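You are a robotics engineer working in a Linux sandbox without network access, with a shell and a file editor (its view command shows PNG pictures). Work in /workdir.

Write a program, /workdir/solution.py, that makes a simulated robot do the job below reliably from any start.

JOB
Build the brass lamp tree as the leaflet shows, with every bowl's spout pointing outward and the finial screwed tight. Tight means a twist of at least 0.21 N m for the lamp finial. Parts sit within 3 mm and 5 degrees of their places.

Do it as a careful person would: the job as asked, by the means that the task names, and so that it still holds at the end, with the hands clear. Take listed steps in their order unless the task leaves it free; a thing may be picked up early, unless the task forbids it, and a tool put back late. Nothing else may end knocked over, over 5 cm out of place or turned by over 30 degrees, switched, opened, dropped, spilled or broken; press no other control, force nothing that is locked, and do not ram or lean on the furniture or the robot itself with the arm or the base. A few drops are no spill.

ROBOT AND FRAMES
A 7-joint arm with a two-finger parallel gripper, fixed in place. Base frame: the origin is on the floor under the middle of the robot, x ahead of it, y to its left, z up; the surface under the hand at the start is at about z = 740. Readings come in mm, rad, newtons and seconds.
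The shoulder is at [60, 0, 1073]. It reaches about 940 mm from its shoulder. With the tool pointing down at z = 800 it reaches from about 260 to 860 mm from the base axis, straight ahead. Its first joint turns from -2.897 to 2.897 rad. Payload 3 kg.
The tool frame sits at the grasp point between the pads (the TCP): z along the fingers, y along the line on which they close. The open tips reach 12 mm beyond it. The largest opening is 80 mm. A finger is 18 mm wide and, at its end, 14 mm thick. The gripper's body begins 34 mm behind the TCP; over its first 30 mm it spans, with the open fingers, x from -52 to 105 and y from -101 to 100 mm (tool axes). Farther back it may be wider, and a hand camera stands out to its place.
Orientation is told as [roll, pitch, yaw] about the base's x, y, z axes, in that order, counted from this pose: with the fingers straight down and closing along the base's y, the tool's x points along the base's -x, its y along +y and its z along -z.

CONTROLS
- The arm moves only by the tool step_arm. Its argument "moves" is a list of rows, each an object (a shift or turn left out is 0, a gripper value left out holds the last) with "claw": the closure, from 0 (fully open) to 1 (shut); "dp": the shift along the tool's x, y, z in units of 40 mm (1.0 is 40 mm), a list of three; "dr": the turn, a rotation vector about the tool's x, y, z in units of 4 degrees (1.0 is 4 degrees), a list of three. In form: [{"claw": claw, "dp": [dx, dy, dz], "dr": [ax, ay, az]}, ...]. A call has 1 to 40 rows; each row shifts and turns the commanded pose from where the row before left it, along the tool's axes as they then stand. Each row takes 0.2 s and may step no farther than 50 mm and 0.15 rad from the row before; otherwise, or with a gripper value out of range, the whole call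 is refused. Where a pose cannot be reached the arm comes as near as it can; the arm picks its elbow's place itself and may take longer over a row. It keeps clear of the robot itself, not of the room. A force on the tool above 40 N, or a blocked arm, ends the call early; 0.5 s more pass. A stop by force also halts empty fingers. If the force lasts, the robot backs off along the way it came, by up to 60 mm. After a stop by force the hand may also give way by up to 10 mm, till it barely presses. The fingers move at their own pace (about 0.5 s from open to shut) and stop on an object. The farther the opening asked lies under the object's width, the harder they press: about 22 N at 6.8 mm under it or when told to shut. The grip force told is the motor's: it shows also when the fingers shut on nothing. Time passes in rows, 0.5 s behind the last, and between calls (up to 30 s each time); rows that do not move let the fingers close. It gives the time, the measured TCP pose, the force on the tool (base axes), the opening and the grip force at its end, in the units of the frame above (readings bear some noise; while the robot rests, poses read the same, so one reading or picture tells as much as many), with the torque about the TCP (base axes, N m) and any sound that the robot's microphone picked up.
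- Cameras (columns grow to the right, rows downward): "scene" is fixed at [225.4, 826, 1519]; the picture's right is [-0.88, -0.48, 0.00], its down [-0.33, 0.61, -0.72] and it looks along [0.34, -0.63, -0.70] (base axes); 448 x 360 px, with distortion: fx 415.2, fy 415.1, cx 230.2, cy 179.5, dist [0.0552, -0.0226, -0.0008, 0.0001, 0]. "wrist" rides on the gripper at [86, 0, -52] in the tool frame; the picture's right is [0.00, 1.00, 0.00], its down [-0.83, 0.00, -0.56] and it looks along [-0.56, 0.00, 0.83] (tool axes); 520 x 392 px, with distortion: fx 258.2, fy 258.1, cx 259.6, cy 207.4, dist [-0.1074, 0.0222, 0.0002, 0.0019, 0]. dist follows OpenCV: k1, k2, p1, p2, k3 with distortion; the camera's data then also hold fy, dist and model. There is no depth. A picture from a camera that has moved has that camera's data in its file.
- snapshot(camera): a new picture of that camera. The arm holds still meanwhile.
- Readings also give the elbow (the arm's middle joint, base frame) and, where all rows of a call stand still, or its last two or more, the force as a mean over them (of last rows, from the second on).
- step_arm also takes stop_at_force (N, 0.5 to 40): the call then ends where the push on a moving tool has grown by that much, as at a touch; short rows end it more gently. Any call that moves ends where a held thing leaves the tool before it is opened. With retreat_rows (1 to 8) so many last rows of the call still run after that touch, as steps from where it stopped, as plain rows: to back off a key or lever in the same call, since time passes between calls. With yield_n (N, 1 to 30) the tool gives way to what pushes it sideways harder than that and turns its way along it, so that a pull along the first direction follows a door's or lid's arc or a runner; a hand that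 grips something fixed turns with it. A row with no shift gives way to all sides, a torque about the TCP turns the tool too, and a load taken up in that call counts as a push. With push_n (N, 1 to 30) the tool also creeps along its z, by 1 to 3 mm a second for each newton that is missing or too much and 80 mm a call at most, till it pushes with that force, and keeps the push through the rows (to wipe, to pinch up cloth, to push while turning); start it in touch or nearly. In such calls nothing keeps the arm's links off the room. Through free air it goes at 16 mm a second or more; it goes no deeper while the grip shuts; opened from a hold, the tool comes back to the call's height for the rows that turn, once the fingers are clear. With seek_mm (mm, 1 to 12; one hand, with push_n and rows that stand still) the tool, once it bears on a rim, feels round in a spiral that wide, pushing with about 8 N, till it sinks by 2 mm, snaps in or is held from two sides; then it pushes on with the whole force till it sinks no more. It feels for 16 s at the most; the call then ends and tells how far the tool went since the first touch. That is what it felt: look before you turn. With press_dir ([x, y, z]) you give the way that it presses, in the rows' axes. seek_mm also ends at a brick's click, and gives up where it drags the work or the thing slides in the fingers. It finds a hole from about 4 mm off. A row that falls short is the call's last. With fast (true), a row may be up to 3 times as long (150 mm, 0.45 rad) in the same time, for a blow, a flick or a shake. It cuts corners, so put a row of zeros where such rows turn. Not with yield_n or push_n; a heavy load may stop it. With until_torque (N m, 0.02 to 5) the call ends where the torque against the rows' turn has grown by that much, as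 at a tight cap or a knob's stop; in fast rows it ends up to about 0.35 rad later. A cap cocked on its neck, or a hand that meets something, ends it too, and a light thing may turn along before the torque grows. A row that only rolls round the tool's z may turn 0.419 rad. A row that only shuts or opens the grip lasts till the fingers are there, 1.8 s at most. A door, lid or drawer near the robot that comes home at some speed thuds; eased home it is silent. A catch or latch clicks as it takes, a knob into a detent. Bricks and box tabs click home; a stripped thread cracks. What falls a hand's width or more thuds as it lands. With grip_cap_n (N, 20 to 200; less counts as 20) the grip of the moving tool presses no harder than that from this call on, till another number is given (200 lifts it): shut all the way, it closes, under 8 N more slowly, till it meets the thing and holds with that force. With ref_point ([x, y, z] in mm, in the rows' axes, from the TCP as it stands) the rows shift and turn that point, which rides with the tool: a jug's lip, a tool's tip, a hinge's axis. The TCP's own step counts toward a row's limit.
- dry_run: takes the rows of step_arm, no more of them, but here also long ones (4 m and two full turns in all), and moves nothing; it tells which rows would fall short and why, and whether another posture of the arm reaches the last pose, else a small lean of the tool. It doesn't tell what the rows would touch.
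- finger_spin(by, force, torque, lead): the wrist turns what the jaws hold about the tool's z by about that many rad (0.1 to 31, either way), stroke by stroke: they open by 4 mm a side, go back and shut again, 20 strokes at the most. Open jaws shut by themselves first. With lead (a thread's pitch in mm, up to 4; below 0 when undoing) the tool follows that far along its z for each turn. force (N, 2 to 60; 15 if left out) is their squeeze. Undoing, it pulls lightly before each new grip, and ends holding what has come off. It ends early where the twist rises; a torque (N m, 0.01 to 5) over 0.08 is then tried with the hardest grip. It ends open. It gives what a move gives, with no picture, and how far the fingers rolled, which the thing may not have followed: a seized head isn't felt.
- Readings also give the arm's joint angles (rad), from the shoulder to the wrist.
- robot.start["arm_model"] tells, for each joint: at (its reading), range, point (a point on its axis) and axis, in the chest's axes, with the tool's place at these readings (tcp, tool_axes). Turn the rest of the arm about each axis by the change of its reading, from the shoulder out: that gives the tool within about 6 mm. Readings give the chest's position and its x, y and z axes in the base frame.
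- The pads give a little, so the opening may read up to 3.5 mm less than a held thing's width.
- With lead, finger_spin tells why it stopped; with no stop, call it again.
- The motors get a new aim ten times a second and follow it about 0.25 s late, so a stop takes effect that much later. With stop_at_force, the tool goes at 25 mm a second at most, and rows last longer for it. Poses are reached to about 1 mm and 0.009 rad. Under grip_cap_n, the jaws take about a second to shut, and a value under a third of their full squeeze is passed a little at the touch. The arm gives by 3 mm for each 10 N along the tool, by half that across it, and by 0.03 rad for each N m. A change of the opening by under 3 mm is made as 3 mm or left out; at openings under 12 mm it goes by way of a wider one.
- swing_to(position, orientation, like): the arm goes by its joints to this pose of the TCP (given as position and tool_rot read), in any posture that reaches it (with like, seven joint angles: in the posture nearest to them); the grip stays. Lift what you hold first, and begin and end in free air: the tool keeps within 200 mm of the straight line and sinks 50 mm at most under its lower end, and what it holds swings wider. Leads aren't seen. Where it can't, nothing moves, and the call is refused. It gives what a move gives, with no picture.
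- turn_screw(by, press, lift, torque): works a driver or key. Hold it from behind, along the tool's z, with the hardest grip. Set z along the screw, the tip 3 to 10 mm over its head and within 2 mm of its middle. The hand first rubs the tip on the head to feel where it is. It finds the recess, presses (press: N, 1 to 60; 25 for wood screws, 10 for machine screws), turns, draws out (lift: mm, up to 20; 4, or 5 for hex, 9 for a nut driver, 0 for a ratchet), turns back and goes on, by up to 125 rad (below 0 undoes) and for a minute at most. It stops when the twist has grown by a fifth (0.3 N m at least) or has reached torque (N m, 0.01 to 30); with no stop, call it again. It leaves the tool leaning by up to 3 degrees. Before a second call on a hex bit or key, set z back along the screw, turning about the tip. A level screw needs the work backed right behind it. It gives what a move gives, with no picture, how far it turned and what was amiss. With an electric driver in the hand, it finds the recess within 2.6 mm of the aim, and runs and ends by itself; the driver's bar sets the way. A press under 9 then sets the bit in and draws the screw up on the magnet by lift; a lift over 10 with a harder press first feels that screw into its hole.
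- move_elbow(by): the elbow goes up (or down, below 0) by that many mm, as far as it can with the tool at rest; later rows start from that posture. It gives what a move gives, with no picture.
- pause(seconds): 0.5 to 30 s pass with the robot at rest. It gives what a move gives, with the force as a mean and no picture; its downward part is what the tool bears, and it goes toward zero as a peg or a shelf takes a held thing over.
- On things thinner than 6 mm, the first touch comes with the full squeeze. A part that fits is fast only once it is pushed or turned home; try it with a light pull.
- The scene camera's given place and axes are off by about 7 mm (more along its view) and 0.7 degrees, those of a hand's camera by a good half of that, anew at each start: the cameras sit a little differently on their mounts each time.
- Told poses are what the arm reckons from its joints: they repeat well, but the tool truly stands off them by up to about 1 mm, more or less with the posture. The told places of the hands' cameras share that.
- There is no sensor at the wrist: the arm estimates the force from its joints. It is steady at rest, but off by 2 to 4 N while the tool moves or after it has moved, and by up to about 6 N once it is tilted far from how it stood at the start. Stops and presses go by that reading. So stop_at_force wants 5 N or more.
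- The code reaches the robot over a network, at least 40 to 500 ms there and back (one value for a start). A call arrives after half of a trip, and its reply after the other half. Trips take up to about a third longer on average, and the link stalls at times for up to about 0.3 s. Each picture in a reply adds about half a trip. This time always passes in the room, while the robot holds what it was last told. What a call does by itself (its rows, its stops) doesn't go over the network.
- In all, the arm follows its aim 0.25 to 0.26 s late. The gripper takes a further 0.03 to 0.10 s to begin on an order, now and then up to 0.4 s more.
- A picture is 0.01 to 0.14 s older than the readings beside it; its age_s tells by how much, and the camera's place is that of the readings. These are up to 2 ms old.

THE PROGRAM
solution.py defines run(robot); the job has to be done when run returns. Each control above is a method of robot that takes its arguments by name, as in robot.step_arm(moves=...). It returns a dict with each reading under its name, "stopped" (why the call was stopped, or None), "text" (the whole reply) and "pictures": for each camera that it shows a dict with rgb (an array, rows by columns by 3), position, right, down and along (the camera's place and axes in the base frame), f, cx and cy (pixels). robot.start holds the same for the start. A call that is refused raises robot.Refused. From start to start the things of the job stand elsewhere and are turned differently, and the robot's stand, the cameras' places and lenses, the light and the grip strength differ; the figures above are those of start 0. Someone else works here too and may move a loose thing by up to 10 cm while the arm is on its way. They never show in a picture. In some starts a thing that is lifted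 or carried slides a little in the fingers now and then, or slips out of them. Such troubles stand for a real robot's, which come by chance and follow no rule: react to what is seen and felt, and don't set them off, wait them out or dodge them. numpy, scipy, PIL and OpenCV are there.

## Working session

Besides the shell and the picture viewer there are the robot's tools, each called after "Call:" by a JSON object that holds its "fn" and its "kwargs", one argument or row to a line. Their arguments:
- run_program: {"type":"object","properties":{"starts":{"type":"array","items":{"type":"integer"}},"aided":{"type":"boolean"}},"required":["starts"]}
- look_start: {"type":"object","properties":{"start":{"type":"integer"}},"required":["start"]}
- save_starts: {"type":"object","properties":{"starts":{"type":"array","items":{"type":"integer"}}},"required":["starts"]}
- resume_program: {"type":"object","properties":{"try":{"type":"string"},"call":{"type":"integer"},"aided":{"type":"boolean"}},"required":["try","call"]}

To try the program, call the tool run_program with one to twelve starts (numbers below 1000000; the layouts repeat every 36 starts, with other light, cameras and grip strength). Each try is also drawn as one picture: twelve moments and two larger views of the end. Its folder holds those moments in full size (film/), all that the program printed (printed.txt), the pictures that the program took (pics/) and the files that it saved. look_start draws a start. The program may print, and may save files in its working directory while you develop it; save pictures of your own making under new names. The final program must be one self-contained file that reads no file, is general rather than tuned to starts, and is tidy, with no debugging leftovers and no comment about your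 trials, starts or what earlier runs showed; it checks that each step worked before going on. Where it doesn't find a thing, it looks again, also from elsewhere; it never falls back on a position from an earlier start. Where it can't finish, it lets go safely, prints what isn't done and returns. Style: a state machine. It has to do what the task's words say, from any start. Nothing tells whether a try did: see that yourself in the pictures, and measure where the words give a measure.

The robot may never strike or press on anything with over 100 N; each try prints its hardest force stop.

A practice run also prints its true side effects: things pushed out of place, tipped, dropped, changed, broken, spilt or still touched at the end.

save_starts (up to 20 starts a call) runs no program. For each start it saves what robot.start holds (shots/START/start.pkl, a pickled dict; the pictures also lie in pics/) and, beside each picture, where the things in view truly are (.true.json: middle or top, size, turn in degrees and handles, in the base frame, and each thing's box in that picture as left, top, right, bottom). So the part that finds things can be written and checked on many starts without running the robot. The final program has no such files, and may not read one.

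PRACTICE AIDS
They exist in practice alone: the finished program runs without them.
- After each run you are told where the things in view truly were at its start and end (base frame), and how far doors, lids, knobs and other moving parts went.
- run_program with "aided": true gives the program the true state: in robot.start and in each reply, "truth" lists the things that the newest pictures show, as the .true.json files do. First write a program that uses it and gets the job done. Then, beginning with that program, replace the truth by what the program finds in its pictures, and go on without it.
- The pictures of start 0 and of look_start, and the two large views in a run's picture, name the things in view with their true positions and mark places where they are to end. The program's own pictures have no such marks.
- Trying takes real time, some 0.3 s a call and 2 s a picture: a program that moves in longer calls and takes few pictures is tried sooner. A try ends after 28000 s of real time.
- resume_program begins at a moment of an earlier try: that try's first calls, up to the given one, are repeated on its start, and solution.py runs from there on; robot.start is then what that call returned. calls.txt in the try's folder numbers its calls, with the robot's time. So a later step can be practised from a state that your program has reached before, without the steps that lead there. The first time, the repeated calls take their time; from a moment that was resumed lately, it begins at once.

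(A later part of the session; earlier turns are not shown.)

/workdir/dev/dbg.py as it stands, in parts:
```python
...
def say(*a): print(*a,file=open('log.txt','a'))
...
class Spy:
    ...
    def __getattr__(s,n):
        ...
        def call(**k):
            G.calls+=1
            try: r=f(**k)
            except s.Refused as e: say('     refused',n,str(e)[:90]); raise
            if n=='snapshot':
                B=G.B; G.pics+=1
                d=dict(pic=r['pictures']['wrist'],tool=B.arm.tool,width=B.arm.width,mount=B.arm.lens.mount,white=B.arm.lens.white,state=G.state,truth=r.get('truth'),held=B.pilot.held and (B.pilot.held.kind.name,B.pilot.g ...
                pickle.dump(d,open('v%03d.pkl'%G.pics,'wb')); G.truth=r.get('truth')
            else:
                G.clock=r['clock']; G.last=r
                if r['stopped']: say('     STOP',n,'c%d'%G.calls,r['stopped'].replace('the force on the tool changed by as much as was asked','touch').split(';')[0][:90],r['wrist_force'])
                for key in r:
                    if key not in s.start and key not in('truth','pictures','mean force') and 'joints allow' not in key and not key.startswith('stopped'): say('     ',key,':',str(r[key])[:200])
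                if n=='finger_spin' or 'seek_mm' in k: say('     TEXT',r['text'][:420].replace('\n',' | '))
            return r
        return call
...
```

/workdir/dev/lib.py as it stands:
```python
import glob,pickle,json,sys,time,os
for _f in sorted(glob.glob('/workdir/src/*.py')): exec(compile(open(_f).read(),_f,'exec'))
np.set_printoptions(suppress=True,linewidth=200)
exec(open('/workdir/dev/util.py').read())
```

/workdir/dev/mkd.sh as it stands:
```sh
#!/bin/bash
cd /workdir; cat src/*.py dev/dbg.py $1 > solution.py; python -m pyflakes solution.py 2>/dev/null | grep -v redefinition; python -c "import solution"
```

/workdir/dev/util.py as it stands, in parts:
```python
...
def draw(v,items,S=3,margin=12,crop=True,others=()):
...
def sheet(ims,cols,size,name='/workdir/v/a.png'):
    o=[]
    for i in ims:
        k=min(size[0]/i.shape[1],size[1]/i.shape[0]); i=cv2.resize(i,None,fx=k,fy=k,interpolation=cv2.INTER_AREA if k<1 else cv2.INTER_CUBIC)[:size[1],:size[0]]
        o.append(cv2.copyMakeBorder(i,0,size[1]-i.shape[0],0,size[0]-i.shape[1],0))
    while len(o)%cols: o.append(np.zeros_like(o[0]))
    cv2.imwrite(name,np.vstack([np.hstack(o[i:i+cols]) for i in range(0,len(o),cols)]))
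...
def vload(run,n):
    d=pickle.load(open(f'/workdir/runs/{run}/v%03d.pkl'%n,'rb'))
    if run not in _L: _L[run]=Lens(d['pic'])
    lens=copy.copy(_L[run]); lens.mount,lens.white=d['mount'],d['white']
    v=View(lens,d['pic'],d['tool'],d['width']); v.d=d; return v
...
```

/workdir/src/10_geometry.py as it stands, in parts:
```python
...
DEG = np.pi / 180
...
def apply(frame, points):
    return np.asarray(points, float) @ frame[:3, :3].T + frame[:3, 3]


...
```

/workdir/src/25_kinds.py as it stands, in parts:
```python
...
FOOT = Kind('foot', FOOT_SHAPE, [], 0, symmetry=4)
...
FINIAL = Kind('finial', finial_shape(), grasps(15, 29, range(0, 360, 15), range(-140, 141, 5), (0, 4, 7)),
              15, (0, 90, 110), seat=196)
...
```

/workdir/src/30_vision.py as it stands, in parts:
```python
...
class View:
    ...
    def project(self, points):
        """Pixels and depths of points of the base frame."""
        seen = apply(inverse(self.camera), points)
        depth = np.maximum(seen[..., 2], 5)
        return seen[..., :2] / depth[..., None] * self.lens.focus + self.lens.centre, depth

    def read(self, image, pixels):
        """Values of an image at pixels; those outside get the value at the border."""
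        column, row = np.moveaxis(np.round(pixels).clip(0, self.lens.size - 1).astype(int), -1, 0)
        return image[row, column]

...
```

Call:
{"fn": "run_program", "kwargs": {
  "starts": [0,2,4,8,11,14,17,20],
  "aided": true
}}

```text
start 0: the program ran to its end; ended at 81 s after 50 calls; force stops 0; side effects: none; picture: runs/016_start0/film.png
truly, at the start (base frame, mm): lamp tree foot middle [732.0, 121.0, 842.0], turned 177.0 degrees; brass lamp bowl middle [518.0, 385.0, 753.0], turned -92.0 degrees; brass lamp bowl middle [511.0, 282.0, 753.0], turned -94.0 degrees; brass lamp bowl middle [471.0, 473.0, 753.0], turned 165.0 degrees; brass lamp bowl middle [611.0, 305.0, 759.0], turned -69.0 degrees; copper lamp bowl middle [496.0, -24.0, 753.0], turned 115.0 degrees; copper lamp bowl middle [551.0, -221.0, 748.0], turned -24.0 degrees; copper lamp bowl middle [470.0, -135.0, 753.0], turned -39.0 degrees; copper lamp bowl middle [465.0, -313.0, 753.0], turned -121.0 degrees; wide lamp cross middle [758.0, 349.0, 769.0], turned 3.0 degrees; lamp stem middle [848.0, -3.0, 765.0], turned 83.0 degrees; narrow lamp cross middle [833.0, -263.0, 768.0], turned 117.0 degrees; lamp finial middle [710.0, 1.0, 754.0], turned 40.0 degrees; copper bowl board middle [705.0, -185.0, 748.0], turned -90.0 degrees
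truly, at the end (base frame, mm): lamp tree foot middle [732.0, 121.0, 842.0], turned 177.0 degrees; brass lamp bowl middle [518.0, 385.0, 753.0], turned -92.0 degrees; brass lamp bowl middle [511.0, 282.0, 753.0], turned -94.0 degrees; brass lamp bowl middle [471.0, 473.0, 753.0], turned 165.0 degrees; brass lamp bowl middle [611.0, 305.0, 759.0], turned -69.0 degrees; copper lamp bowl middle [496.0, -24.0, 753.0], turned 115.0 degrees; copper lamp bowl middle [551.0, -221.0, 748.0], turned -24.0 degrees; copper lamp bowl middle [470.0, -135.0, 753.0], turned -39.0 degrees; copper lamp bowl middle [465.0, -313.0, 753.0], turned -121.0 degrees; wide lamp cross middle [758.0, 349.0, 769.0], turned 3.0 degrees; lamp stem middle [848.0, -3.0, 765.0], turned 83.0 degrees; narrow lamp cross middle [833.0, -263.0, 768.0], turned 117.0 degrees; lamp finial middle [710.0, 1.0, 754.0], turned 40.0 degrees; lamp tree leaflet middle [997.0, 185.0, 873.0], turned -95.0 degrees; brass bowl board middle [705.0, 415.0, 748.0], turned -90.0 degrees; copper bowl board middle [705.0, -185.0, 748.0], turned -90.0 degrees
clock 80 {'survey': 1, 'examine': 0, 'pick': 0, 'turn_bowl': 0, 'recover': 0}

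start 2: the program ran to its end; ended at 123 s after 81 calls; force stops 0; side effects: none; picture: runs/016_start2/film.png
truly, at the start (base frame, mm): lamp tree foot middle [580.0, -423.0, 842.0], turned 45.0 degrees; brass lamp bowl middle [684.0, -43.0, 753.0], turned 167.0 degrees; brass lamp bowl middle [574.0, -106.0, 753.0], turned 130.0 degrees; brass lamp bowl middle [603.0, 26.0, 753.0], turned -121.0 degrees; brass lamp bowl middle [648.0, -216.0, 759.0], turned -114.0 degrees; copper lamp bowl middle [406.0, -440.0, 750.0], turned -165.0 degrees; copper lamp bowl middle [205.0, -676.0, 752.0], turned 41.0 degrees; copper lamp bowl middle [342.0, -403.0, 753.0], turned -108.0 degrees; copper lamp bowl middle [246.0, -470.0, 753.0], turned -79.0 degrees; wide lamp cross middle [813.0, -255.0, 769.0], turned -90.0 degrees; lamp stem middle [466.0, -558.0, 781.0], turned 74.0 degrees; narrow lamp cross middle [399.0, -728.0, 768.0], turned -119.0 degrees; lamp finial middle [495.0, -641.0, 782.0], turned 43.0 degrees
truly, at the end (base frame, mm): lamp tree foot middle [559.0, -343.0, 842.0], turned 45.0 degrees; brass lamp bowl middle [684.0, -43.0, 753.0], turned 167.0 degrees; brass lamp bowl middle [574.0, -106.0, 753.0], turned 130.0 degrees; brass lamp bowl middle [603.0, 26.0, 753.0], turned -121.0 degrees; brass lamp bowl middle [648.0, -216.0, 759.0], turned -114.0 degrees; copper lamp bowl middle [406.0, -440.0, 750.0], turned -165.0 degrees; copper lamp bowl middle [205.0, -676.0, 752.0], turned 41.0 degrees; copper lamp bowl middle [342.0, -403.0, 753.0], turned -108.0 degrees; copper lamp bowl middle [246.0, -470.0, 753.0], turned -79.0 degrees; wide lamp cross middle [813.0, -255.0, 769.0], turned -90.0 degrees; lamp stem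 middle [466.0, -558.0, 781.0], turned 74.0 degrees; narrow lamp cross middle [399.0, -728.0, 768.0], turned -119.0 degrees; lamp finial middle [495.0, -641.0, 782.0], turned 43.0 degrees; brass bowl board middle [792.0, -205.0, 748.0], turned -135.0 degrees; lamp tree leaflet middle [794.0, -625.0, 873.0], turned -136.0 degrees; copper bowl board middle [378.0, -634.0, 748.0], turned -137.0 degrees
clock 123 {'survey': 2, 'examine': 0, 'pick': 0, 'turn_bowl': 0, 'recover': 1}

start 4: the program ran to its end; ended at 74 s after 49 calls; force stops 0; side effects: none; picture: runs/016_start4/film.png
truly, at the start (base frame, mm): lamp tree foot middle [694.0, 56.0, 842.0], turned 172.0 degrees; brass lamp bowl middle [611.0, 402.0, 759.0], turned -104.0 degrees; brass lamp bowl middle [551.0, 235.0, 749.0], turned -103.0 degrees; brass lamp bowl middle [468.0, 390.0, 753.0], turned -21.0 degrees; brass lamp bowl middle [439.0, 489.0, 753.0], turned 154.0 degrees; copper lamp bowl middle [609.0, -74.0, 753.0], turned 167.0 degrees; copper lamp bowl middle [572.0, -362.0, 751.0], turned 22.0 degrees; copper lamp bowl middle [505.0, -214.0, 753.0], turned -49.0 degrees; copper lamp bowl middle [633.0, -288.0, 759.0], turned 89.0 degrees; wide lamp cross middle [755.0, 345.0, 769.0], turned -45.0 degrees; lamp stem middle [761.0, -146.0, 781.0], turned -147.0 degrees; narrow lamp cross middle [781.0, -387.0, 767.0], turned 112.0 degrees; lamp finial middle [845.0, 125.0, 754.0], turned 3.0 degrees
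truly, at the end (base frame, mm): lamp tree foot middle [694.0, 56.0, 842.0], turned 172.0 degrees; brass lamp bowl middle [551.0, 235.0, 749.0], turned -103.0 degrees; copper lamp bowl middle [609.0, -74.0, 753.0], turned 167.0 degrees; copper lamp bowl middle [572.0, -362.0, 751.0], turned 22.0 degrees; copper lamp bowl middle [505.0, -214.0, 753.0], turned -49.0 degrees; copper lamp bowl middle [633.0, -288.0, 759.0], turned 89.0 degrees; wide lamp cross middle [755.0, 345.0, 769.0], turned -45.0 degrees; lamp stem middle [761.0, -146.0, 781.0], turned -147.0 degrees; narrow lamp cross middle [781.0, -387.0, 767.0], turned 112.0 degrees; lamp finial middle [845.0, 125.0, 754.0], turned 3.0 degrees; lamp tree leaflet middle [996.0, 42.0, 873.0], turned -87.0 degrees; brass bowl board middle [705.0, 365.0, 748.0], turned -90.0 degrees; copper bowl board middle [717.0, -246.0, 748.0], turned -86.0 degrees
clock 74 {'survey': 1, 'examine': 0, 'pick': 0, 'turn_bowl': 0, 'recover': 0}

start 8: the program ran to its end; ended at 127 s after 79 calls; force stops 0; side effects: none; picture: runs/016_start8/film.png
truly, at the start (base frame, mm): lamp tree foot middle [542.0, 153.0, 842.0], turned -108.0 degrees; brass lamp bowl middle [424.0, 296.0, 753.0], turned 178.0 degrees; brass lamp bowl middle [385.0, 369.0, 753.0], turned 150.0 degrees; brass lamp bowl middle [359.0, 560.0, 753.0], turned -154.0 degrees; brass lamp bowl middle [511.0, 305.0, 759.0], turned -69.0 degrees; copper lamp bowl middle [340.0, -89.0, 753.0], turned 6.0 degrees; copper lamp bowl middle [457.0, -41.0, 748.0], turned -125.0 degrees; copper lamp bowl middle [353.0, -329.0, 753.0], turned 109.0 degrees; copper lamp bowl middle [378.0, -223.0, 753.0], turned 86.0 degrees; wide lamp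 cross middle [632.0, 486.0, 769.0], turned 139.0 degrees; lamp stem middle [728.0, 61.0, 765.0], turned -176.0 degrees; narrow lamp cross middle [613.0, -301.0, 768.0], turned 59.0 degrees; lamp finial middle [738.0, -2.0, 754.0], turned -3.0 degrees; copper bowl board middle [628.0, -198.0, 748.0], turned -90.0 degrees; brass bowl board middle [605.0, 415.0, 748.0], turned -90.0 degrees
truly, at the end (base frame, mm): lamp tree foot middle [472.0, 191.0, 842.0], turned -109.0 degrees; brass lamp bowl middle [424.0, 296.0, 753.0], turned 178.0 degrees; brass lamp bowl middle [385.0, 369.0, 753.0], turned 150.0 degrees; brass lamp bowl middle [359.0, 560.0, 753.0], turned -154.0 degrees; brass lamp bowl middle [511.0, 305.0, 759.0], turned -69.0 degrees; copper lamp bowl middle [340.0, -89.0, 753.0], turned 6.0 degrees; copper lamp bowl middle [457.0, -41.0, 748.0], turned -125.0 degrees; copper lamp bowl middle [353.0, -329.0, 753.0], turned 109.0 degrees; copper lamp bowl middle [378.0, -223.0, 753.0], turned 86.0 degrees; wide lamp cross middle [632.0, 486.0, 769.0], turned 139.0 degrees; lamp stem middle [728.0, 61.0, 765.0], turned -176.0 degrees; narrow lamp cross middle [613.0, -301.0, 768.0], turned 59.0 degrees; lamp finial middle [738.0, -2.0, 754.0], turned -3.0 degrees; brass bowl board middle [605.0, 415.0, 748.0], turned -90.0 degrees; lamp tree leaflet middle [891.0, 126.0, 873.0], turned -89.0 degrees
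clock 126 {'survey': 2, 'examine': 0, 'pick': 0, 'turn_bowl': 0, 'recover': 1}

start 11: the program ran to its end; ended at 89 s after 50 calls; force stops 0; side effects: none; picture: runs/016_start11/film.png
truly, at the start (base frame, mm): lamp tree foot middle [687.0, 160.0, 842.0], turned 82.0 degrees; brass lamp bowl middle [488.0, 312.0, 753.0], turned -110.0 degrees; brass lamp bowl middle [619.0, 379.0, 759.0], turned 85.0 degrees; brass lamp bowl middle [436.0, 488.0, 753.0], turned 86.0 degrees; brass lamp bowl middle [611.0, 306.0, 759.0], turned -69.0 degrees; copper lamp bowl middle [635.0, -23.0, 753.0], turned 177.0 degrees; copper lamp bowl middle [561.0, -345.0, 753.0], turned 16.0 degrees; copper lamp bowl middle [473.0, -48.0, 753.0], turned -66.0 degrees; copper lamp bowl middle [398.0, -196.0, 753.0], turned -35.0 degrees; wide lamp cross middle [781.0, 463.0, 769.0], turned -94.0 degrees; lamp stem middle [782.0, -10.0, 765.0], turned -137.0 degrees; narrow lamp cross middle [750.0, -340.0, 765.0], turned -147.0 degrees; lamp finial middle [821.0, -97.0, 768.0], turned -133.0 degrees; copper bowl board middle [705.0, -185.0, 748.0], turned -90.0 degrees
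truly, at the end (base frame, mm): lamp tree foot middle [687.0, 160.0, 842.0], turned 82.0 degrees; brass lamp bowl middle [488.0, 312.0, 753.0], turned -110.0 degrees; brass lamp bowl middle [619.0, 379.0, 759.0], turned 85.0 degrees; brass lamp bowl middle [436.0, 488.0, 753.0], turned 86.0 degrees; brass lamp bowl middle [611.0, 306.0, 759.0], turned -69.0 degrees; copper lamp bowl middle [635.0, -23.0, 753.0], turned 177.0 degrees; copper lamp bowl middle [561.0, -345.0, 753.0], turned 16.0 degrees; copper lamp bowl middle [473.0, -48.0, 753.0], turned -66.0 degrees; copper lamp bowl middle [398.0, -196.0, 753.0], turned -35.0 degrees; wide lamp cross middle [781.0, 463.0, 769.0], turned -94.0 degrees; lamp stem middle [782.0, -10.0, 765.0], turned -137.0 degrees; narrow lamp cross middle [750.0, -340.0, 765.0], turned -147.0 degrees; lamp finial middle [821.0, -97.0, 768.0], turned -133.0 degrees; brass bowl board middle [705.0, 415.0, 748.0], turned -90.0 degrees; lamp tree leaflet middle [992.0, 85.0, 873.0], turned -93.0 degrees; copper bowl board middle [705.0, -185.0, 748.0], turned -90.0 degrees
clock 88 {'survey': 1, 'examine': 0, 'pick': 0, 'turn_bowl': 0, 'recover': 0}

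start 14: the program ran to its end; ended at 70 s after 51 calls; force stops 0; side effects: none; picture: runs/016_start14/film.png
truly, at the start (base frame, mm): lamp tree foot middle [619.0, 83.0, 842.0], turned 27.0 degrees; brass lamp bowl middle [449.0, 371.0, 749.0], turned -150.0 degrees; brass lamp bowl middle [363.0, 459.0, 753.0], turned -19.0 degrees; brass lamp bowl middle [511.0, 473.0, 759.0], turned -82.0 degrees; brass lamp bowl middle [378.0, 222.0, 753.0], turned -11.0 degrees; copper lamp bowl middle [515.0, -77.0, 753.0], turned -82.0 degrees; copper lamp bowl middle [527.0, -405.0, 749.0], turned -19.0 degrees; copper lamp bowl middle [460.0, -236.0, 749.0], turned -167.0 degrees; copper lamp bowl middle [340.0, -133.0, 753.0], turned 170.0 degrees; wide lamp cross middle [706.0, 422.0, 769.0], turned -32.0 degrees; lamp stem middle [639.0, -81.0, 765.0], turned -28.0 degrees; narrow lamp cross middle [745.0, -288.0, 768.0], turned 64.0 degrees; lamp finial middle [631.0, -137.0, 770.0], turned -47.0 degrees; copper bowl board middle [612.0, -237.0, 748.0], turned -90.0 degrees
truly, at the end (base frame, mm): lamp tree foot middle [619.0, 83.0, 842.0], turned 27.0 degrees; brass lamp bowl middle [449.0, 371.0, 749.0], turned -150.0 degrees; brass lamp bowl middle [363.0, 459.0, 753.0], turned -19.0 degrees; brass lamp bowl middle [511.0, 473.0, 759.0], turned -82.0 degrees; brass lamp bowl middle [378.0, 222.0, 753.0], turned -11.0 degrees; copper lamp bowl middle [515.0, -77.0, 753.0], turned -82.0 degrees; copper lamp bowl middle [527.0, -405.0, 749.0], turned -19.0 degrees; copper lamp bowl middle [460.0, -236.0, 749.0], turned -167.0 degrees; copper lamp bowl middle [340.0, -133.0, 753.0], turned 170.0 degrees; wide lamp cross middle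 [706.0, 422.0, 769.0], turned -32.0 degrees; lamp stem middle [639.0, -81.0, 765.0], turned -28.0 degrees; narrow lamp cross middle [745.0, -288.0, 768.0], turned 64.0 degrees; lamp finial middle [631.0, -137.0, 770.0], turned -47.0 degrees; lamp tree leaflet middle [896.0, 50.0, 873.0], turned -87.0 degrees; brass bowl board middle [605.0, 365.0, 748.0], turned -90.0 degrees; copper bowl board middle [612.0, -237.0, 748.0], turned -90.0 degrees
clock 69 {'survey': 1, 'examine': 0, 'pick': 0, 'turn_bowl': 0, 'recover': 0}

start 17: the program ran to its end; ended at 75 s after 52 calls; force stops 0; side effects: none; picture: runs/016_start17/film.png
truly, at the start (base frame, mm): lamp tree foot middle [658.0, 4.0, 842.0], turned -90.0 degrees; brass lamp bowl middle [517.0, 320.0, 750.0], turned -28.0 degrees; brass lamp bowl middle [579.0, 149.0, 750.0], turned -19.0 degrees; brass lamp bowl middle [553.0, 466.0, 751.0], turned 109.0 degrees; brass lamp bowl middle [411.0, 171.0, 753.0], turned 119.0 degrees; copper lamp bowl middle [502.0, -138.0, 753.0], turned 55.0 degrees; copper lamp bowl middle [504.0, -329.0, 753.0], turned 102.0 degrees; copper lamp bowl middle [562.0, -248.0, 759.0], turned -104.0 degrees; copper lamp bowl middle [444.0, -257.0, 753.0], turned -176.0 degrees; wide lamp cross middle [743.0, 407.0, 769.0], turned -98.0 degrees; lamp stem middle [661.0, -114.0, 765.0], turned -46.0 degrees; narrow lamp cross middle [699.0, -261.0, 768.0], turned 173.0 degrees; lamp finial middle [772.0, -42.0, 754.0], turned 116.0 degrees; brass bowl board middle [668.0, 314.0, 748.0], turned -90.0 degrees
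truly, at the end (base frame, mm): lamp tree foot middle [658.0, 4.0, 842.0], turned -90.0 degrees; brass lamp bowl middle [517.0, 320.0, 750.0], turned -28.0 degrees; brass lamp bowl middle [579.0, 149.0, 750.0], turned -19.0 degrees; brass lamp bowl middle [553.0, 466.0, 751.0], turned 109.0 degrees; brass lamp bowl middle [411.0, 171.0, 753.0], turned 119.0 degrees; copper lamp bowl middle [502.0, -138.0, 753.0], turned 55.0 degrees; copper lamp bowl middle [504.0, -329.0, 753.0], turned 102.0 degrees; copper lamp bowl middle [562.0, -248.0, 759.0], turned -104.0 degrees; copper lamp bowl middle [444.0, -257.0, 753.0], turned -176.0 degrees; wide lamp cross middle [743.0, 407.0, 769.0], turned -98.0 degrees; lamp stem middle [661.0, -114.0, 765.0], turned -46.0 degrees; narrow lamp cross middle [699.0, -261.0, 768.0], turned 173.0 degrees; lamp finial middle [772.0, -42.0, 754.0], turned 116.0 degrees; lamp tree leaflet middle [934.0, -24.0, 873.0], turned -94.0 degrees; copper bowl board middle [655.0, -285.0, 748.0], turned -90.0 degrees; brass bowl board middle [668.0, 314.0, 748.0], turned -90.0 degrees
clock 74 {'survey': 1, 'examine': 0, 'pick': 0, 'turn_bowl': 0, 'recover': 0}

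start 20: the program ran to its end; ended at 71 s after 50 calls; force stops 0; side effects: none; picture: runs/016_start20/film.png
truly, at the start (base frame, mm): lamp tree foot middle [670.0, 136.0, 842.0], turned 174.0 degrees; brass lamp bowl middle [345.0, 273.0, 753.0], turned -147.0 degrees; brass lamp bowl middle [301.0, 393.0, 753.0], turned -177.0 degrees; brass lamp bowl middle [324.0, 515.0, 753.0], turned -20.0 degrees; brass lamp bowl middle [431.0, 261.0, 753.0], turned -104.0 degrees; copper lamp bowl middle [320.0, -104.0, 753.0], turned 9.0 degrees; copper lamp bowl middle [512.0, -294.0, 759.0], turned -69.0 degrees; copper lamp bowl middle [449.0, -111.0, 753.0], turned 21.0 degrees; copper lamp bowl middle [414.0, -39.0, 753.0], turned -149.0 degrees; wide lamp cross middle [666.0, 344.0, 769.0], turned 91.0 degrees; lamp stem middle [630.0, -23.0, 765.0], turned 126.0 degrees; narrow lamp cross middle [636.0, -162.0, 768.0], turned 82.0 degrees; lamp finial middle [730.0, -14.0, 754.0], turned -79.0 degrees; copper bowl board middle [605.0, -185.0, 748.0], turned -90.0 degrees
truly, at the end (base frame, mm): lamp tree foot middle [670.0, 136.0, 842.0], turned 174.0 degrees; brass lamp bowl middle [345.0, 273.0, 753.0], turned -147.0 degrees; brass lamp bowl middle [301.0, 393.0, 753.0], turned -177.0 degrees; brass lamp bowl middle [324.0, 515.0, 753.0], turned -20.0 degrees; brass lamp bowl middle [431.0, 261.0, 753.0], turned -104.0 degrees; copper lamp bowl middle [320.0, -104.0, 753.0], turned 9.0 degrees; copper lamp bowl middle [512.0, -294.0, 759.0], turned -69.0 degrees; copper lamp bowl middle [449.0, -111.0, 753.0], turned 21.0 degrees; copper lamp bowl middle [414.0, -39.0, 753.0], turned -149.0 degrees; wide lamp cross middle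 [666.0, 344.0, 769.0], turned 91.0 degrees; lamp stem middle [630.0, -23.0, 765.0], turned 126.0 degrees; narrow lamp cross middle [636.0, -162.0, 768.0], turned 82.0 degrees; lamp finial middle [730.0, -14.0, 754.0], turned -79.0 degrees; lamp tree leaflet middle [903.0, 62.0, 873.0], turned -87.0 degrees; brass bowl board middle [605.0, 415.0, 748.0], turned -90.0 degrees; copper bowl board middle [605.0, -185.0, 748.0], turned -90.0 degrees
clock 70 {'survey': 1, 'examine': 0, 'pick': 0, 'turn_bowl': 0, 'recover': 0}
```

```bash
cd /workdir && grep -h "ROD\|!!" runs/016_*/log.txt
```

```text
ROD rough 4.5 ['-3.8/6', '-0.4/7', '-0.1/8', '2.7/3']
ROD rough 0.4 ['-0.4/17', '-0.5/6', '-0.1/20', '0.5/6']
ROD rough 0.5 ['0.0/22', '0.4/14', '-0.5/9', '0.9/28']
ROD rough 3.6 ['-1.1/7', '-2.2/13', '-0.3/6', '0.9/5']
  51 c28 sight_foot !! Trouble('the rod is not where the foot is')
ROD rough 0.4 ['-0.5/12', '-0.7/11', '-0.2/13', '-1.0/9']
ROD rough 0.3 ['0.2/20', '-0.6/10', '-0.4/16', '0.5/6']
ROD rough -1.7 ['-1.2/11', '0.4/5', '0.6/12', '0.3/5']
  57 c28 sight_foot !! Trouble('the rod is not where the foot is')
ROD rough 0.3 ['1.3/6', '-0.8/10', '-0.8/8', '1.5/17']
```

```bash
cd /workdir
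grep -n "finger_spin" runs/015_start4/calls.txt | cut -c1-400; dev/lg 015 4 1125 1300 | grep -v "^ *stopped\|TEXT" | cut -c1-120; grep -rl "fingers rolled" runs/*/ 2>/dev/null | head; sed -n '/^def find_furniture/,/^def rod_turn/p' src/66_finding.py
```

```text
694:694 1213.4 s finger_spin
 STOP step_arm call 680 stopped in row 5: the force on the tool changed by as much as was asked; the commanded pose now 
1131 c675 lower v cpu0 short 0.6 F [ 1.4 -2.1 5.1]
1135 c680 release v cpu0 
 settle v141 finial d[-0.6 -1.1 0.9] r[ 0. -0. 0.5] s0.56
1135 c682 check v141-141 cpu0 
1135 c683 choose v cpu0 
 base d[-0.5 -0.3 -0.7] r[-0. -0. 0.] s0.38
 base d[0.4 0.7 2.7] r[0. 0. 0.] s0.50
 base d[-0. 0.2 0.2] r[0. 0. 0.] s0.51
 fingers rolled : 18.326
 strokes : 7
1216 c683 screw v142-142 cpu1 
1216 c696 choose v cpu0 
 settle v144 brass bowl d[ 0.3 -0.2 0.3] r[-0. 0. 0.5] s0.58
 settle v144 brass bowl d[-0. -0.2 -1.1] r[-0. -0. 0.4] s0.59
 settle v144 brass bowl d[ 0.6 0. -0.5] r[-0. 0. -1.8] s0.64
 settle v144 brass bowl d[ 0.4 -0.1 -2.4] r[0. 0. 0.2] s0.57
 settle v146 brass bowl d[0.1 0.1 0.7] r[0. 0. 0.2] s0.57
1238 c696 inspect v143-146 cpu3 
1260 c708 examine v147-149 cpu5 -
1292 c720 examine v150-152 cpu5 -
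END clock 1802.2 real 2387 pics 249 calls 1050
runs/012_start38/log.txt
runs/015_start4/log.txt
def find_furniture(scene, views):
    """Enters the table's outline, the foot, the boards and the leaflet into the scene."""
    chart = Chart(views, scene.table + 8)
    scene.outline = chart.table_outline()
    tints, on_table = chart.tints, chart.area(scene.outline)
    score, foot = chart.match((tints['brass'] - tints['cloth'] - tints['wood']) * on_table, [(circle(73, 0), 1)])
    if score < 0.6:
        raise Trouble('the foot is not in sight')
    foot = fit(FOOT_SHAPE, shifted(foot, -8 * EZ), views, (6, 6, 1, 0.1, 0.1, 0.1))[0]
    scene.foot, scene.boards = Part(FOOT, foot), []

    half = BOARD_SIDE / 2
    board_shape = Shape([cuboid((-half, -half, -1), (half, half, 0))])
    wood = (tints['wood'] - tints['cloth']) * on_table
    while True:
        score, board = chart.match(wood, [(board_shape.points, 1)], np.arange(0, 90, 3) * DEG)
        if score < 0.6:
            break
        wood *= 1 - chart.area(apply(board, board_shape.points))
        board = shifted(board, EZ * (BOARD_THICKNESS - 8))
        scene.boards.append(fit(board_shape, board, views, (6, 6, 0.1, 0.05, 0.05, 3), others=scene.drawn())[0])

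    half = LEAFLET_WIDTH / 2
    foot_line = [(cuboid((-25, -half - 25, 0), (20, half + 25, 0)), -1), (cuboid((0, -half, 0), (40, half, 0)), 1)]
    angles = heading(foot[:3, 3]) + np.arange(-45, 46, 3) * DEG
    score, leaflet = chart.match((tints['grey'] - tints['cloth']) * on_table, foot_line, angles)
    if score > 0.4:
        leaflet = shifted(leaflet, -8 * EZ) @ spin(LEAFLET_LEAN, EY)
        scene.leaflet = best_fit(LEAFLET_SHAPE, [leaflet @ pose(EY * aside) for aside in range(-60, 61, 20)], views,
                                 (8, 8, 0.5, 0.1, 0.1, 3), (8, 5, 3, 2), scene.drawn())[0]
    scene.furnish()


def rod_turn(view, foot):
```

```bash
cd /workdir && grep -o "fingers rolled.*" runs/012_start38/log.txt | cut -c1-300 | tail -3; python - <<'E'
s=open('dev/dbg.py').read()
s=s.replace("""if n=='finger_spin' or 'seek_mm' in k: say('     TEXT',r['text'][:420].replace('\\n',' | '))""","""if n=='finger_spin': say('     TEXT',[l for l in r['text'].split('\\n') if l.split(':')[0] not in s.start and 'joints allow' not in l],{q:r[q] for q in r if q not in s.start and q not in('text','truth')},r['position'])""")
open('dev/dbg.py','w').write(s)
E
cat > dev/y2.py <<'E'
def run(robot):
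    r=Spy(robot); print({k:v for k,v in robot.start.items() if k in('position','grip_width')})
    for i in range(2):
        x=r.finger_spin(by=30,force=15,torque=0.3,lead=1); print([l for l in x['text'].split('\n') if l.split(':')[0] not in robot.start],x['stopped'],x['position'],x['ft_torque'])
E
dev/mkd.sh dev/y2.py
```

```text
fingers rolled': 12.008, 'strokes': 6, 'pictures': {}}
fingers rolled': 12.008, 'strokes': 5, 'pictures': {}}
fingers rolled': 12.008, 'strokes': 5, 'pictures': {}}
```

Call:
{"fn": "resume_program", "kwargs": {
  "try": "015_start4",
  "call": 693,
  "aided": true
}}

```text
start 4: the program ran to its end; ended at 1273 s after 2 calls; force stops 0; side effects: none; picture: runs/017_start4/film.png
truly, at the start (base frame, mm): lamp tree foot middle [694.0, 56.0, 842.0], turned 172.0 degrees; brass lamp bowl middle [611.0, 402.0, 759.0], turned -104.0 degrees; brass lamp bowl middle [551.0, 235.0, 749.0], turned -103.0 degrees; brass lamp bowl middle [468.0, 390.0, 753.0], turned -21.0 degrees; brass lamp bowl middle [439.0, 489.0, 753.0], turned 154.0 degrees; copper lamp bowl middle [609.0, -74.0, 753.0], turned 167.0 degrees; copper lamp bowl middle [572.0, -362.0, 751.0], turned 22.0 degrees; copper lamp bowl middle [505.0, -214.0, 753.0], turned -49.0 degrees; copper lamp bowl middle [633.0, -288.0, 759.0], turned 89.0 degrees; wide lamp cross middle [755.0, 345.0, 769.0], turned -45.0 degrees; lamp stem middle [761.0, -146.0, 781.0], turned -147.0 degrees; narrow lamp cross middle [781.0, -387.0, 767.0], turned 112.0 degrees; lamp finial middle [845.0, 125.0, 754.0], turned 3.0 degrees
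truly, at the end (base frame, mm): lamp tree foot middle [693.0, 56.0, 842.0], turned 171.0 degrees; brass lamp bowl middle [783.0, 37.0, 846.0], turned 79.0 degrees; brass lamp bowl middle [603.0, 75.0, 845.0], turned -99.0 degrees; brass lamp bowl middle [712.0, 146.0, 846.0], turned 168.0 degrees; brass lamp bowl middle [674.0, -34.0, 845.0], turned -12.0 degrees; copper lamp bowl middle [732.0, 6.0, 921.0], turned 37.0 degrees; copper lamp bowl middle [654.0, 106.0, 921.0], turned -143.0 degrees; copper lamp bowl middle [644.0, 17.0, 921.0], turned -51.0 degrees; copper lamp bowl middle [743.0, 95.0, 921.0], turned 127.0 degrees; wide lamp cross middle [693.0, 56.0, 843.0], turned -12.0 degrees; lamp stem middle [693.0, 56.0, 881.0], turned -81.0 degrees; narrow lamp cross middle [693.0, 56.0, 918.0], turned -52.0 degrees; lamp finial middle [693.0, 56.0, 956.0], turned 122.0 degrees; lamp tree leaflet middle [996.0, 42.0, 873.0], turned -87.0 degrees; copper bowl board middle [717.0, -246.0, 748.0], turned -86.0 degrees; brass bowl board middle [705.0, 365.0, 748.0], turned -90.0 degrees
{'position': [693.9, 57.5, 959.3], 'grip_width': 46.0}
['fingers rolled: 18.326', 'strokes: 7'] None [693.4, 56.5, 956.3] [0.23, 0.1, 0.03]
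['fingers rolled: 15.708', 'strokes: 6'] None [693.5, 56.2, 955.0] [-0.06, 0.13, 0.05]
```

```bash
cd /workdir && cat > dev/y2.py <<'E'
def run(robot):
    r=Spy(robot)
    for i in range(2):
        x=r.finger_spin(by=30,force=15,torque=0.3,lead=1); print([l for l in x['text'].split('\n') if l.split(':')[0] not in robot.start],x['stopped'],x['position'],x['ft_torque'],x['clock'],[(t['name'][:9],t['centre'][2],t['yaw']) for t in r.snapshot.__call__(camera='wrist').get('truth',[]) if 0] if 0 else '')
E
dev/mkd.sh dev/y2.py
```

```text
(no output)
```

Call:
{"fn": "resume_program", "kwargs": {
  "try": "017_start4",
  "call": 695
}}

```text
start 4: the program ran to its end; ended at 1358 s after 2 calls; force stops 0; side effects: none; picture: runs/018_start4/film.png
truly, at the start (base frame, mm): lamp tree foot middle [694.0, 56.0, 842.0], turned 172.0 degrees; brass lamp bowl middle [611.0, 402.0, 759.0], turned -104.0 degrees; brass lamp bowl middle [551.0, 235.0, 749.0], turned -103.0 degrees; brass lamp bowl middle [468.0, 390.0, 753.0], turned -21.0 degrees; brass lamp bowl middle [439.0, 489.0, 753.0], turned 154.0 degrees; copper lamp bowl middle [609.0, -74.0, 753.0], turned 167.0 degrees; copper lamp bowl middle [572.0, -362.0, 751.0], turned 22.0 degrees; copper lamp bowl middle [505.0, -214.0, 753.0], turned -49.0 degrees; copper lamp bowl middle [633.0, -288.0, 759.0], turned 89.0 degrees; wide lamp cross middle [755.0, 345.0, 769.0], turned -45.0 degrees; lamp stem middle [761.0, -146.0, 781.0], turned -147.0 degrees; narrow lamp cross middle [781.0, -387.0, 767.0], turned 112.0 degrees; lamp finial middle [845.0, 125.0, 754.0], turned 3.0 degrees
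truly, at the end (base frame, mm): lamp tree foot middle [693.0, 56.0, 842.0], turned 170.0 degrees; brass lamp bowl middle [783.0, 35.0, 845.0], turned 78.0 degrees; brass lamp bowl middle [603.0, 76.0, 845.0], turned -100.0 degrees; brass lamp bowl middle [714.0, 145.0, 845.0], turned 167.0 degrees; brass lamp bowl middle [672.0, -34.0, 845.0], turned -12.0 degrees; copper lamp bowl middle [731.0, 6.0, 921.0], turned 36.0 degrees; copper lamp bowl middle [655.0, 107.0, 921.0], turned -144.0 degrees; copper lamp bowl middle [643.0, 18.0, 921.0], turned -51.0 degrees; copper lamp bowl middle [744.0, 94.0, 921.0], turned 127.0 degrees; wide lamp cross middle [693.0, 56.0, 843.0], turned -13.0 degrees; lamp stem middle [693.0, 56.0, 881.0], turned -82.0 degrees; narrow lamp cross middle [693.0, 56.0, 918.0], turned -53.0 degrees; lamp finial middle [693.0, 56.0, 956.0], turned -110.0 degrees; lamp tree leaflet middle [996.0, 42.0, 873.0], turned -87.0 degrees; copper bowl board middle [717.0, -246.0, 748.0], turned -86.0 degrees; brass bowl board middle [705.0, 365.0, 748.0], turned -90.0 degrees
[] the twist at the wrist rose to the torque asked for [693.3, 56.2, 955.7] [0.24, 0.02, 0.07] 1309.3 
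[] the twist at the wrist rose to the torque asked for [693.0, 56.2, 955.4] [0.15, 0.09, -0.02] 1357.8
```

```bash
cd /workdir && cat > dev/y2.py <<'E'
def run(robot):
    for tq in (0.25,0.35,0.45):
        x=robot.finger_spin(by=1.0,force=15,torque=tq,lead=1); t=robot.snapshot(camera='wrist')['truth']
        print(tq,x['stopped'],x.get('fingers rolled'),x['clock'],[(q['name'][:12],q['yaw']) for q in t if 'finial' in q['name'] or 'cross' in q['name'] or 'foot' in q['name']])
E
dev/mkd.sh dev/y2.py
```

```text
(no output)
```

Call:
{"fn": "resume_program", "kwargs": {
  "try": "018_start4",
  "call": 697,
  "aided": true
}}

```text
start 4: the program ran to its end; ended at 1388 s after 6 calls; force stops 0; side effects: none; picture: runs/019_start4/film.png
truly, at the start (base frame, mm): lamp tree foot middle [694.0, 56.0, 842.0], turned 172.0 degrees; brass lamp bowl middle [611.0, 402.0, 759.0], turned -104.0 degrees; brass lamp bowl middle [551.0, 235.0, 749.0], turned -103.0 degrees; brass lamp bowl middle [468.0, 390.0, 753.0], turned -21.0 degrees; brass lamp bowl middle [439.0, 489.0, 753.0], turned 154.0 degrees; copper lamp bowl middle [609.0, -74.0, 753.0], turned 167.0 degrees; copper lamp bowl middle [572.0, -362.0, 751.0], turned 22.0 degrees; copper lamp bowl middle [505.0, -214.0, 753.0], turned -49.0 degrees; copper lamp bowl middle [633.0, -288.0, 759.0], turned 89.0 degrees; wide lamp cross middle [755.0, 345.0, 769.0], turned -45.0 degrees; lamp stem middle [761.0, -146.0, 781.0], turned -147.0 degrees; narrow lamp cross middle [781.0, -387.0, 767.0], turned 112.0 degrees; lamp finial middle [845.0, 125.0, 754.0], turned 3.0 degrees
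truly, at the end (base frame, mm): lamp tree foot middle [693.0, 56.0, 842.0], turned 169.0 degrees; brass lamp bowl middle [782.0, 35.0, 845.0], turned 78.0 degrees; brass lamp bowl middle [603.0, 77.0, 845.0], turned -100.0 degrees; brass lamp bowl middle [714.0, 145.0, 845.0], turned 167.0 degrees; brass lamp bowl middle [672.0, -34.0, 845.0], turned -13.0 degrees; copper lamp bowl middle [731.0, 5.0, 921.0], turned 36.0 degrees; copper lamp bowl middle [655.0, 107.0, 921.0], turned -144.0 degrees; copper lamp bowl middle [643.0, 18.0, 921.0], turned -52.0 degrees; copper lamp bowl middle [744.0, 94.0, 921.0], turned 126.0 degrees; wide lamp cross middle [693.0, 56.0, 843.0], turned -13.0 degrees; lamp stem middle [693.0, 56.0, 881.0], turned -82.0 degrees; narrow lamp cross middle [693.0, 56.0, 918.0], turned -53.0 degrees; lamp finial middle [693.0, 56.0, 956.0], turned -112.0 degrees; lamp tree leaflet middle [996.0, 42.0, 873.0], turned -87.0 degrees; copper bowl board middle [717.0, -246.0, 748.0], turned -86.0 degrees; brass bowl board middle [705.0, 365.0, 748.0], turned -90.0 degrees
0.25 None 0.995 1365.5 [('lamp tree fo', 170.0), ('wide lamp cr', -13.0), ('narrow lamp ', -53.0), ('lamp finial', -111.0)]
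0.35 None 0.995 1373.3 [('lamp tree fo', 170.0), ('wide lamp cr', -13.0), ('narrow lamp ', -53.0), ('lamp finial', -111.0)]
0.45 None 0.995 1387.7 [('lamp tree fo', 169.0), ('wide lamp cr', -13.0), ('narrow lamp ', -53.0), ('lamp finial', -112.0)]
```

```bash
cd /workdir && cat > dev/y2.py <<'E'
def run(robot):
    def rep(tag,x):
        t=robot.snapshot(camera='wrist')['truth']
        print(tag,'Tz %.2f'%x['ft_torque'][2],'yaw %.1f'%(x['tool_rot'][2]/DEG),x['grip_width'],x['gripper_force'],[q['yaw'] for q in t if 'finial' in q['name'] or 'narrow' in q['name'] or 'foot' in q['name']])
    rep('open',robot.pause(seconds=.5))
    rep('shut',robot.step_arm(moves=[{'claw':1}]*5))
    for d in (.5,.5,.5,.5,1,1,2,-1,-1,-1):
        rep(d,robot.step_arm(moves=[{'claw':1,'dr':[0,0,d/2]}]*2+[{'claw':1}]*4))
    rep('open',robot.step_arm(moves=[{'claw':.45}]*5))
E
dev/mkd.sh dev/y2.py
```

```text
(no output)
```

Call:
{"fn": "resume_program", "kwargs": {
  "try": "018_start4",
  "call": 697,
  "aided": true
}}

```text
start 4: the program ran to its end; ended at 1383 s after 26 calls; force stops 0; side effects: none; picture: runs/020_start4/film.png
truly, at the start (base frame, mm): lamp tree foot middle [694.0, 56.0, 842.0], turned 172.0 degrees; brass lamp bowl middle [611.0, 402.0, 759.0], turned -104.0 degrees; brass lamp bowl middle [551.0, 235.0, 749.0], turned -103.0 degrees; brass lamp bowl middle [468.0, 390.0, 753.0], turned -21.0 degrees; brass lamp bowl middle [439.0, 489.0, 753.0], turned 154.0 degrees; copper lamp bowl middle [609.0, -74.0, 753.0], turned 167.0 degrees; copper lamp bowl middle [572.0, -362.0, 751.0], turned 22.0 degrees; copper lamp bowl middle [505.0, -214.0, 753.0], turned -49.0 degrees; copper lamp bowl middle [633.0, -288.0, 759.0],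 turned 89.0 degrees; wide lamp cross middle [755.0, 345.0, 769.0], turned -45.0 degrees; lamp stem middle [761.0, -146.0, 781.0], turned -147.0 degrees; narrow lamp cross middle [781.0, -387.0, 767.0], turned 112.0 degrees; lamp finial middle [845.0, 125.0, 754.0], turned 3.0 degrees
truly, at the end (base frame, mm): lamp tree foot middle [693.0, 56.0, 842.0], turned 170.0 degrees; brass lamp bowl middle [783.0, 35.0, 845.0], turned 78.0 degrees; brass lamp bowl middle [603.0, 76.0, 845.0], turned -100.0 degrees; brass lamp bowl middle [714.0, 145.0, 845.0], turned 167.0 degrees; brass lamp bowl middle [672.0, -34.0, 845.0], turned -12.0 degrees; copper lamp bowl middle [731.0, 6.0, 921.0], turned 36.0 degrees; copper lamp bowl middle [655.0, 107.0, 921.0], turned -144.0 degrees; copper lamp bowl middle [643.0, 18.0, 921.0], turned -51.0 degrees; copper lamp bowl middle [744.0, 94.0, 921.0], turned 126.0 degrees; wide lamp cross middle [693.0, 56.0, 843.0], turned -13.0 degrees; lamp stem middle [693.0, 56.0, 881.0], turned -82.0 degrees; narrow lamp cross middle [693.0, 56.0, 918.0], turned -53.0 degrees; lamp finial middle [693.0, 56.0, 956.0], turned -108.0 degrees; lamp tree leaflet middle [996.0, 42.0, 873.0], turned -87.0 degrees; copper bowl board middle [717.0, -246.0, 748.0], turned -86.0 degrees; brass bowl board middle [705.0, 365.0, 748.0], turned -90.0 degrees
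open Tz -0.02 yaw 10.3 44.1 0.0 [170.0, -53.0, -110.0]
shut Tz 0.05 yaw 10.3 28.1 33.5 [170.0, -53.0, -110.0]
0.5 Tz 0.20 yaw 8.6 28.1 34.4 [170.0, -53.0, -111.0]
0.5 Tz 0.18 yaw 6.6 28.1 34.5 [170.0, -53.0, -111.0]
0.5 Tz 0.17 yaw 4.5 28.1 34.1 [170.0, -53.0, -111.0]
0.5 Tz 0.15 yaw 2.3 28.1 33.9 [170.0, -53.0, -111.0]
1 Tz 0.22 yaw -1.5 28.1 33.6 [170.0, -53.0, -112.0]
1 Tz 0.10 yaw -5.6 27.7 32.9 [170.0, -53.0, -112.0]
2 Tz 0.26 yaw -13.1 28.1 33.8 [170.0, -53.0, -113.0]
-1 Tz -0.16 yaw -10.0 27.7 33.2 [170.0, -53.0, -113.0]
-1 Tz -0.28 yaw -6.2 27.7 32.7 [170.0, -53.0, -112.0]
-1 Tz -0.20 yaw -2.2 27.7 33.0 [170.0, -53.0, -108.0]
open Tz 0.01 yaw -1.7 44.1 0.1 [170.0, -53.0, -108.0]
```

```bash
cd /workdir
sed -n '/^def finial_shape/,/^$/p' src/20_shapes.py; cd dev; cat > h11.py <<'E'
from lib import *
ims=[]
for a in sys.argv[1:]:
    run,n=a.rsplit(':',1); v=vload(run,int(n)); d=v.d
    T=v.tool@d['held'][1] if d['held'] else [f for k,f in d['scene']['built']+d['scene']['loose'] if k=='finial'][0]
    u=v.project(apply(T,FINIAL.shape.points))[0]; S=6; lo=np.maximum((u.min(0)-10)*S,0).astype(int); hi=((u.max(0)+10)*S).astype(int)
    ims.append(draw(v,[],S=S,crop=False)[lo[1]:hi[1],lo[0]:hi[0]])
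sheet(ims,4,(450,600))
E
python h11.py 015_start4:139 015_start4:142 015_start3:50 015_start4:138; grep -c . ../runs/015_start0/calls.txt; cat > y2.py <<'E'
def run(robot):
    print(robot.start['grip_width'],robot.start['gripper_force'])
    for k in ({},{'grip_cap_n':200},{'grip_cap_n':70}):
        x=robot.step_arm(moves=[{'claw':1}]*6,**k); print(k,x['grip_width'],x['gripper_force'])
E
./mkd.sh dev/y2.py
```

```text
def finial_shape():
    return Shape([lathe((12.4, 0), (12.4, 3), (9.5, 5)),
                  lathe((9.5, 5), (14.5, 9), (14.5, 20.3), (7.7, 27)),
                  lathe((7.7, 27), (11, 29.6), (5.3, 31.6), count=24),
                  lathe((5.3, 31.6), (8, 38.4), (4.4, 46), (0.4, 52), count=20)],
                 [(circle(12.4, 0), -EZ)])

1004
```

View /workdir/v/a.png

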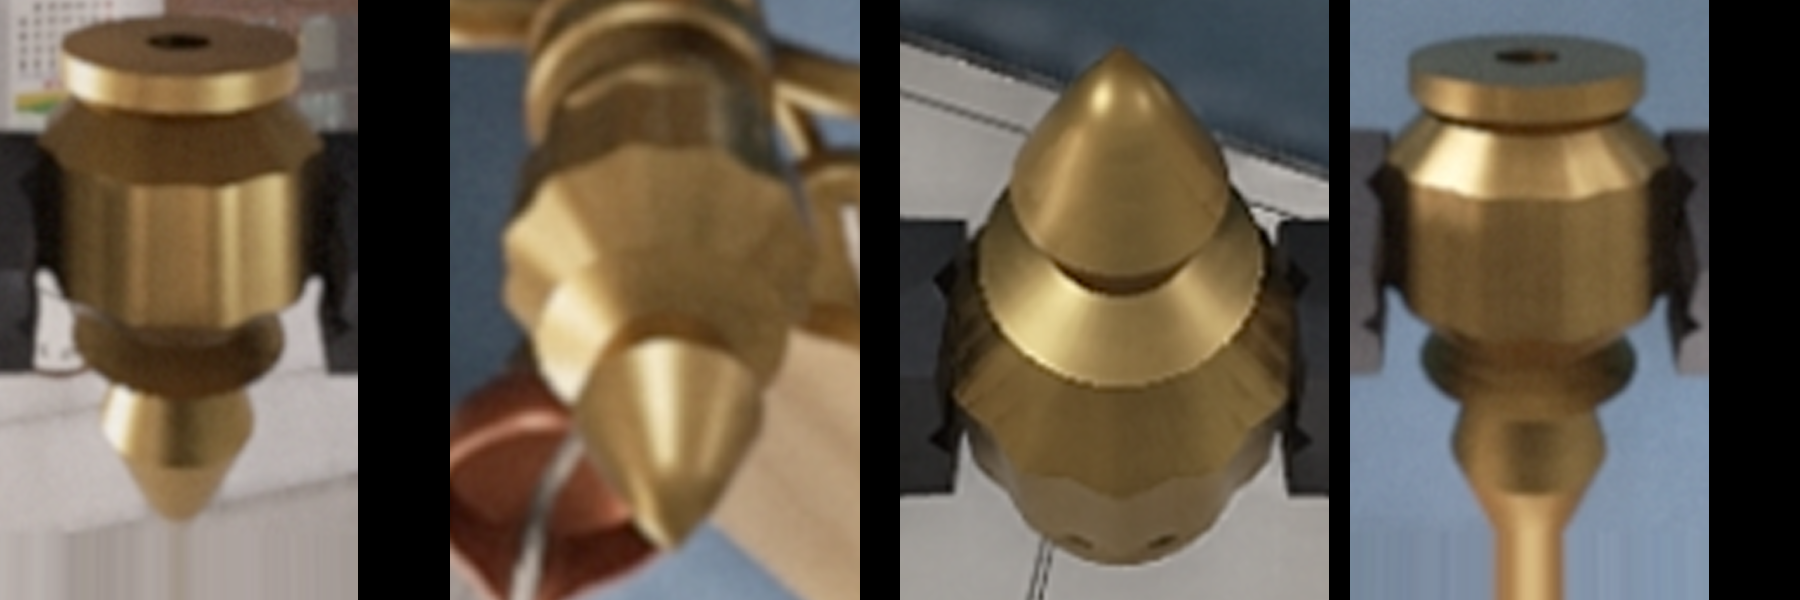

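Call:
{"fn": "resume_program", "kwargs": {
  "try": "015_start0",
  "call": 146
}}

```text
start 0: the program ran to its end; ended at 260 s after 3 calls; force stops 0; side effects: tree finial is still touched; picture: runs/021_start0/film.png
truly, at the start (base frame, mm): lamp tree foot middle [732.0, 121.0, 842.0], turned 177.0 degrees; brass lamp bowl middle [518.0, 385.0, 753.0], turned -92.0 degrees; brass lamp bowl middle [511.0, 282.0, 753.0], turned -94.0 degrees; brass lamp bowl middle [471.0, 473.0, 753.0], turned 165.0 degrees; brass lamp bowl middle [611.0, 305.0, 759.0], turned -69.0 degrees; copper lamp bowl middle [496.0, -24.0, 753.0], turned 115.0 degrees; copper lamp bowl middle [551.0, -221.0, 748.0], turned -24.0 degrees; copper lamp bowl middle [470.0, -135.0, 753.0], turned -39.0 degrees; copper lamp bowl middle [465.0, -313.0, 753.0], turned -121.0 degrees; wide lamp cross middle [758.0, 349.0, 769.0], turned 3.0 degrees; lamp stem middle [848.0, -3.0, 765.0], turned 83.0 degrees; narrow lamp cross middle [833.0, -263.0, 768.0], turned 117.0 degrees; lamp finial middle [710.0, 1.0, 754.0], turned 40.0 degrees; copper bowl board middle [705.0, -185.0, 748.0], turned -90.0 degrees
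truly, at the end (base frame, mm): lamp tree foot middle [732.0, 121.0, 842.0], turned 177.0 degrees; brass lamp bowl middle [518.0, 385.0, 753.0], turned -92.0 degrees; brass lamp bowl middle [511.0, 282.0, 753.0], turned -94.0 degrees; brass lamp bowl middle [471.0, 473.0, 753.0], turned 165.0 degrees; brass lamp bowl middle [611.0, 305.0, 759.0], turned -69.0 degrees; copper lamp bowl middle [496.0, -24.0, 753.0], turned 115.0 degrees; copper lamp bowl middle [551.0, -221.0, 748.0], turned -24.0 degrees; copper lamp bowl middle [470.0, -135.0, 753.0], turned -39.0 degrees; copper lamp bowl middle [465.0, -313.0, 753.0], turned -121.0 degrees; wide lamp cross middle [758.0, 349.0, 769.0], turned 3.0 degrees; lamp stem middle [848.0, -3.0, 765.0], turned 83.0 degrees; narrow lamp cross middle [833.0, -263.0, 768.0], turned 117.0 degrees; lamp finial middle [710.0, 2.0, 861.0], turned -50.0 degrees; copper bowl board middle [705.0, -185.0, 748.0], turned -90.0 degrees; lamp tree leaflet middle [997.0, 185.0, 873.0], turned -95.0 degrees; brass bowl board middle [705.0, 415.0, 748.0], turned -90.0 degrees
28.3 22.1
{} 28.3 21.3
{'grip_cap_n': 200} 28.3 21.8
{'grip_cap_n': 70} 28.3 21.8
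```

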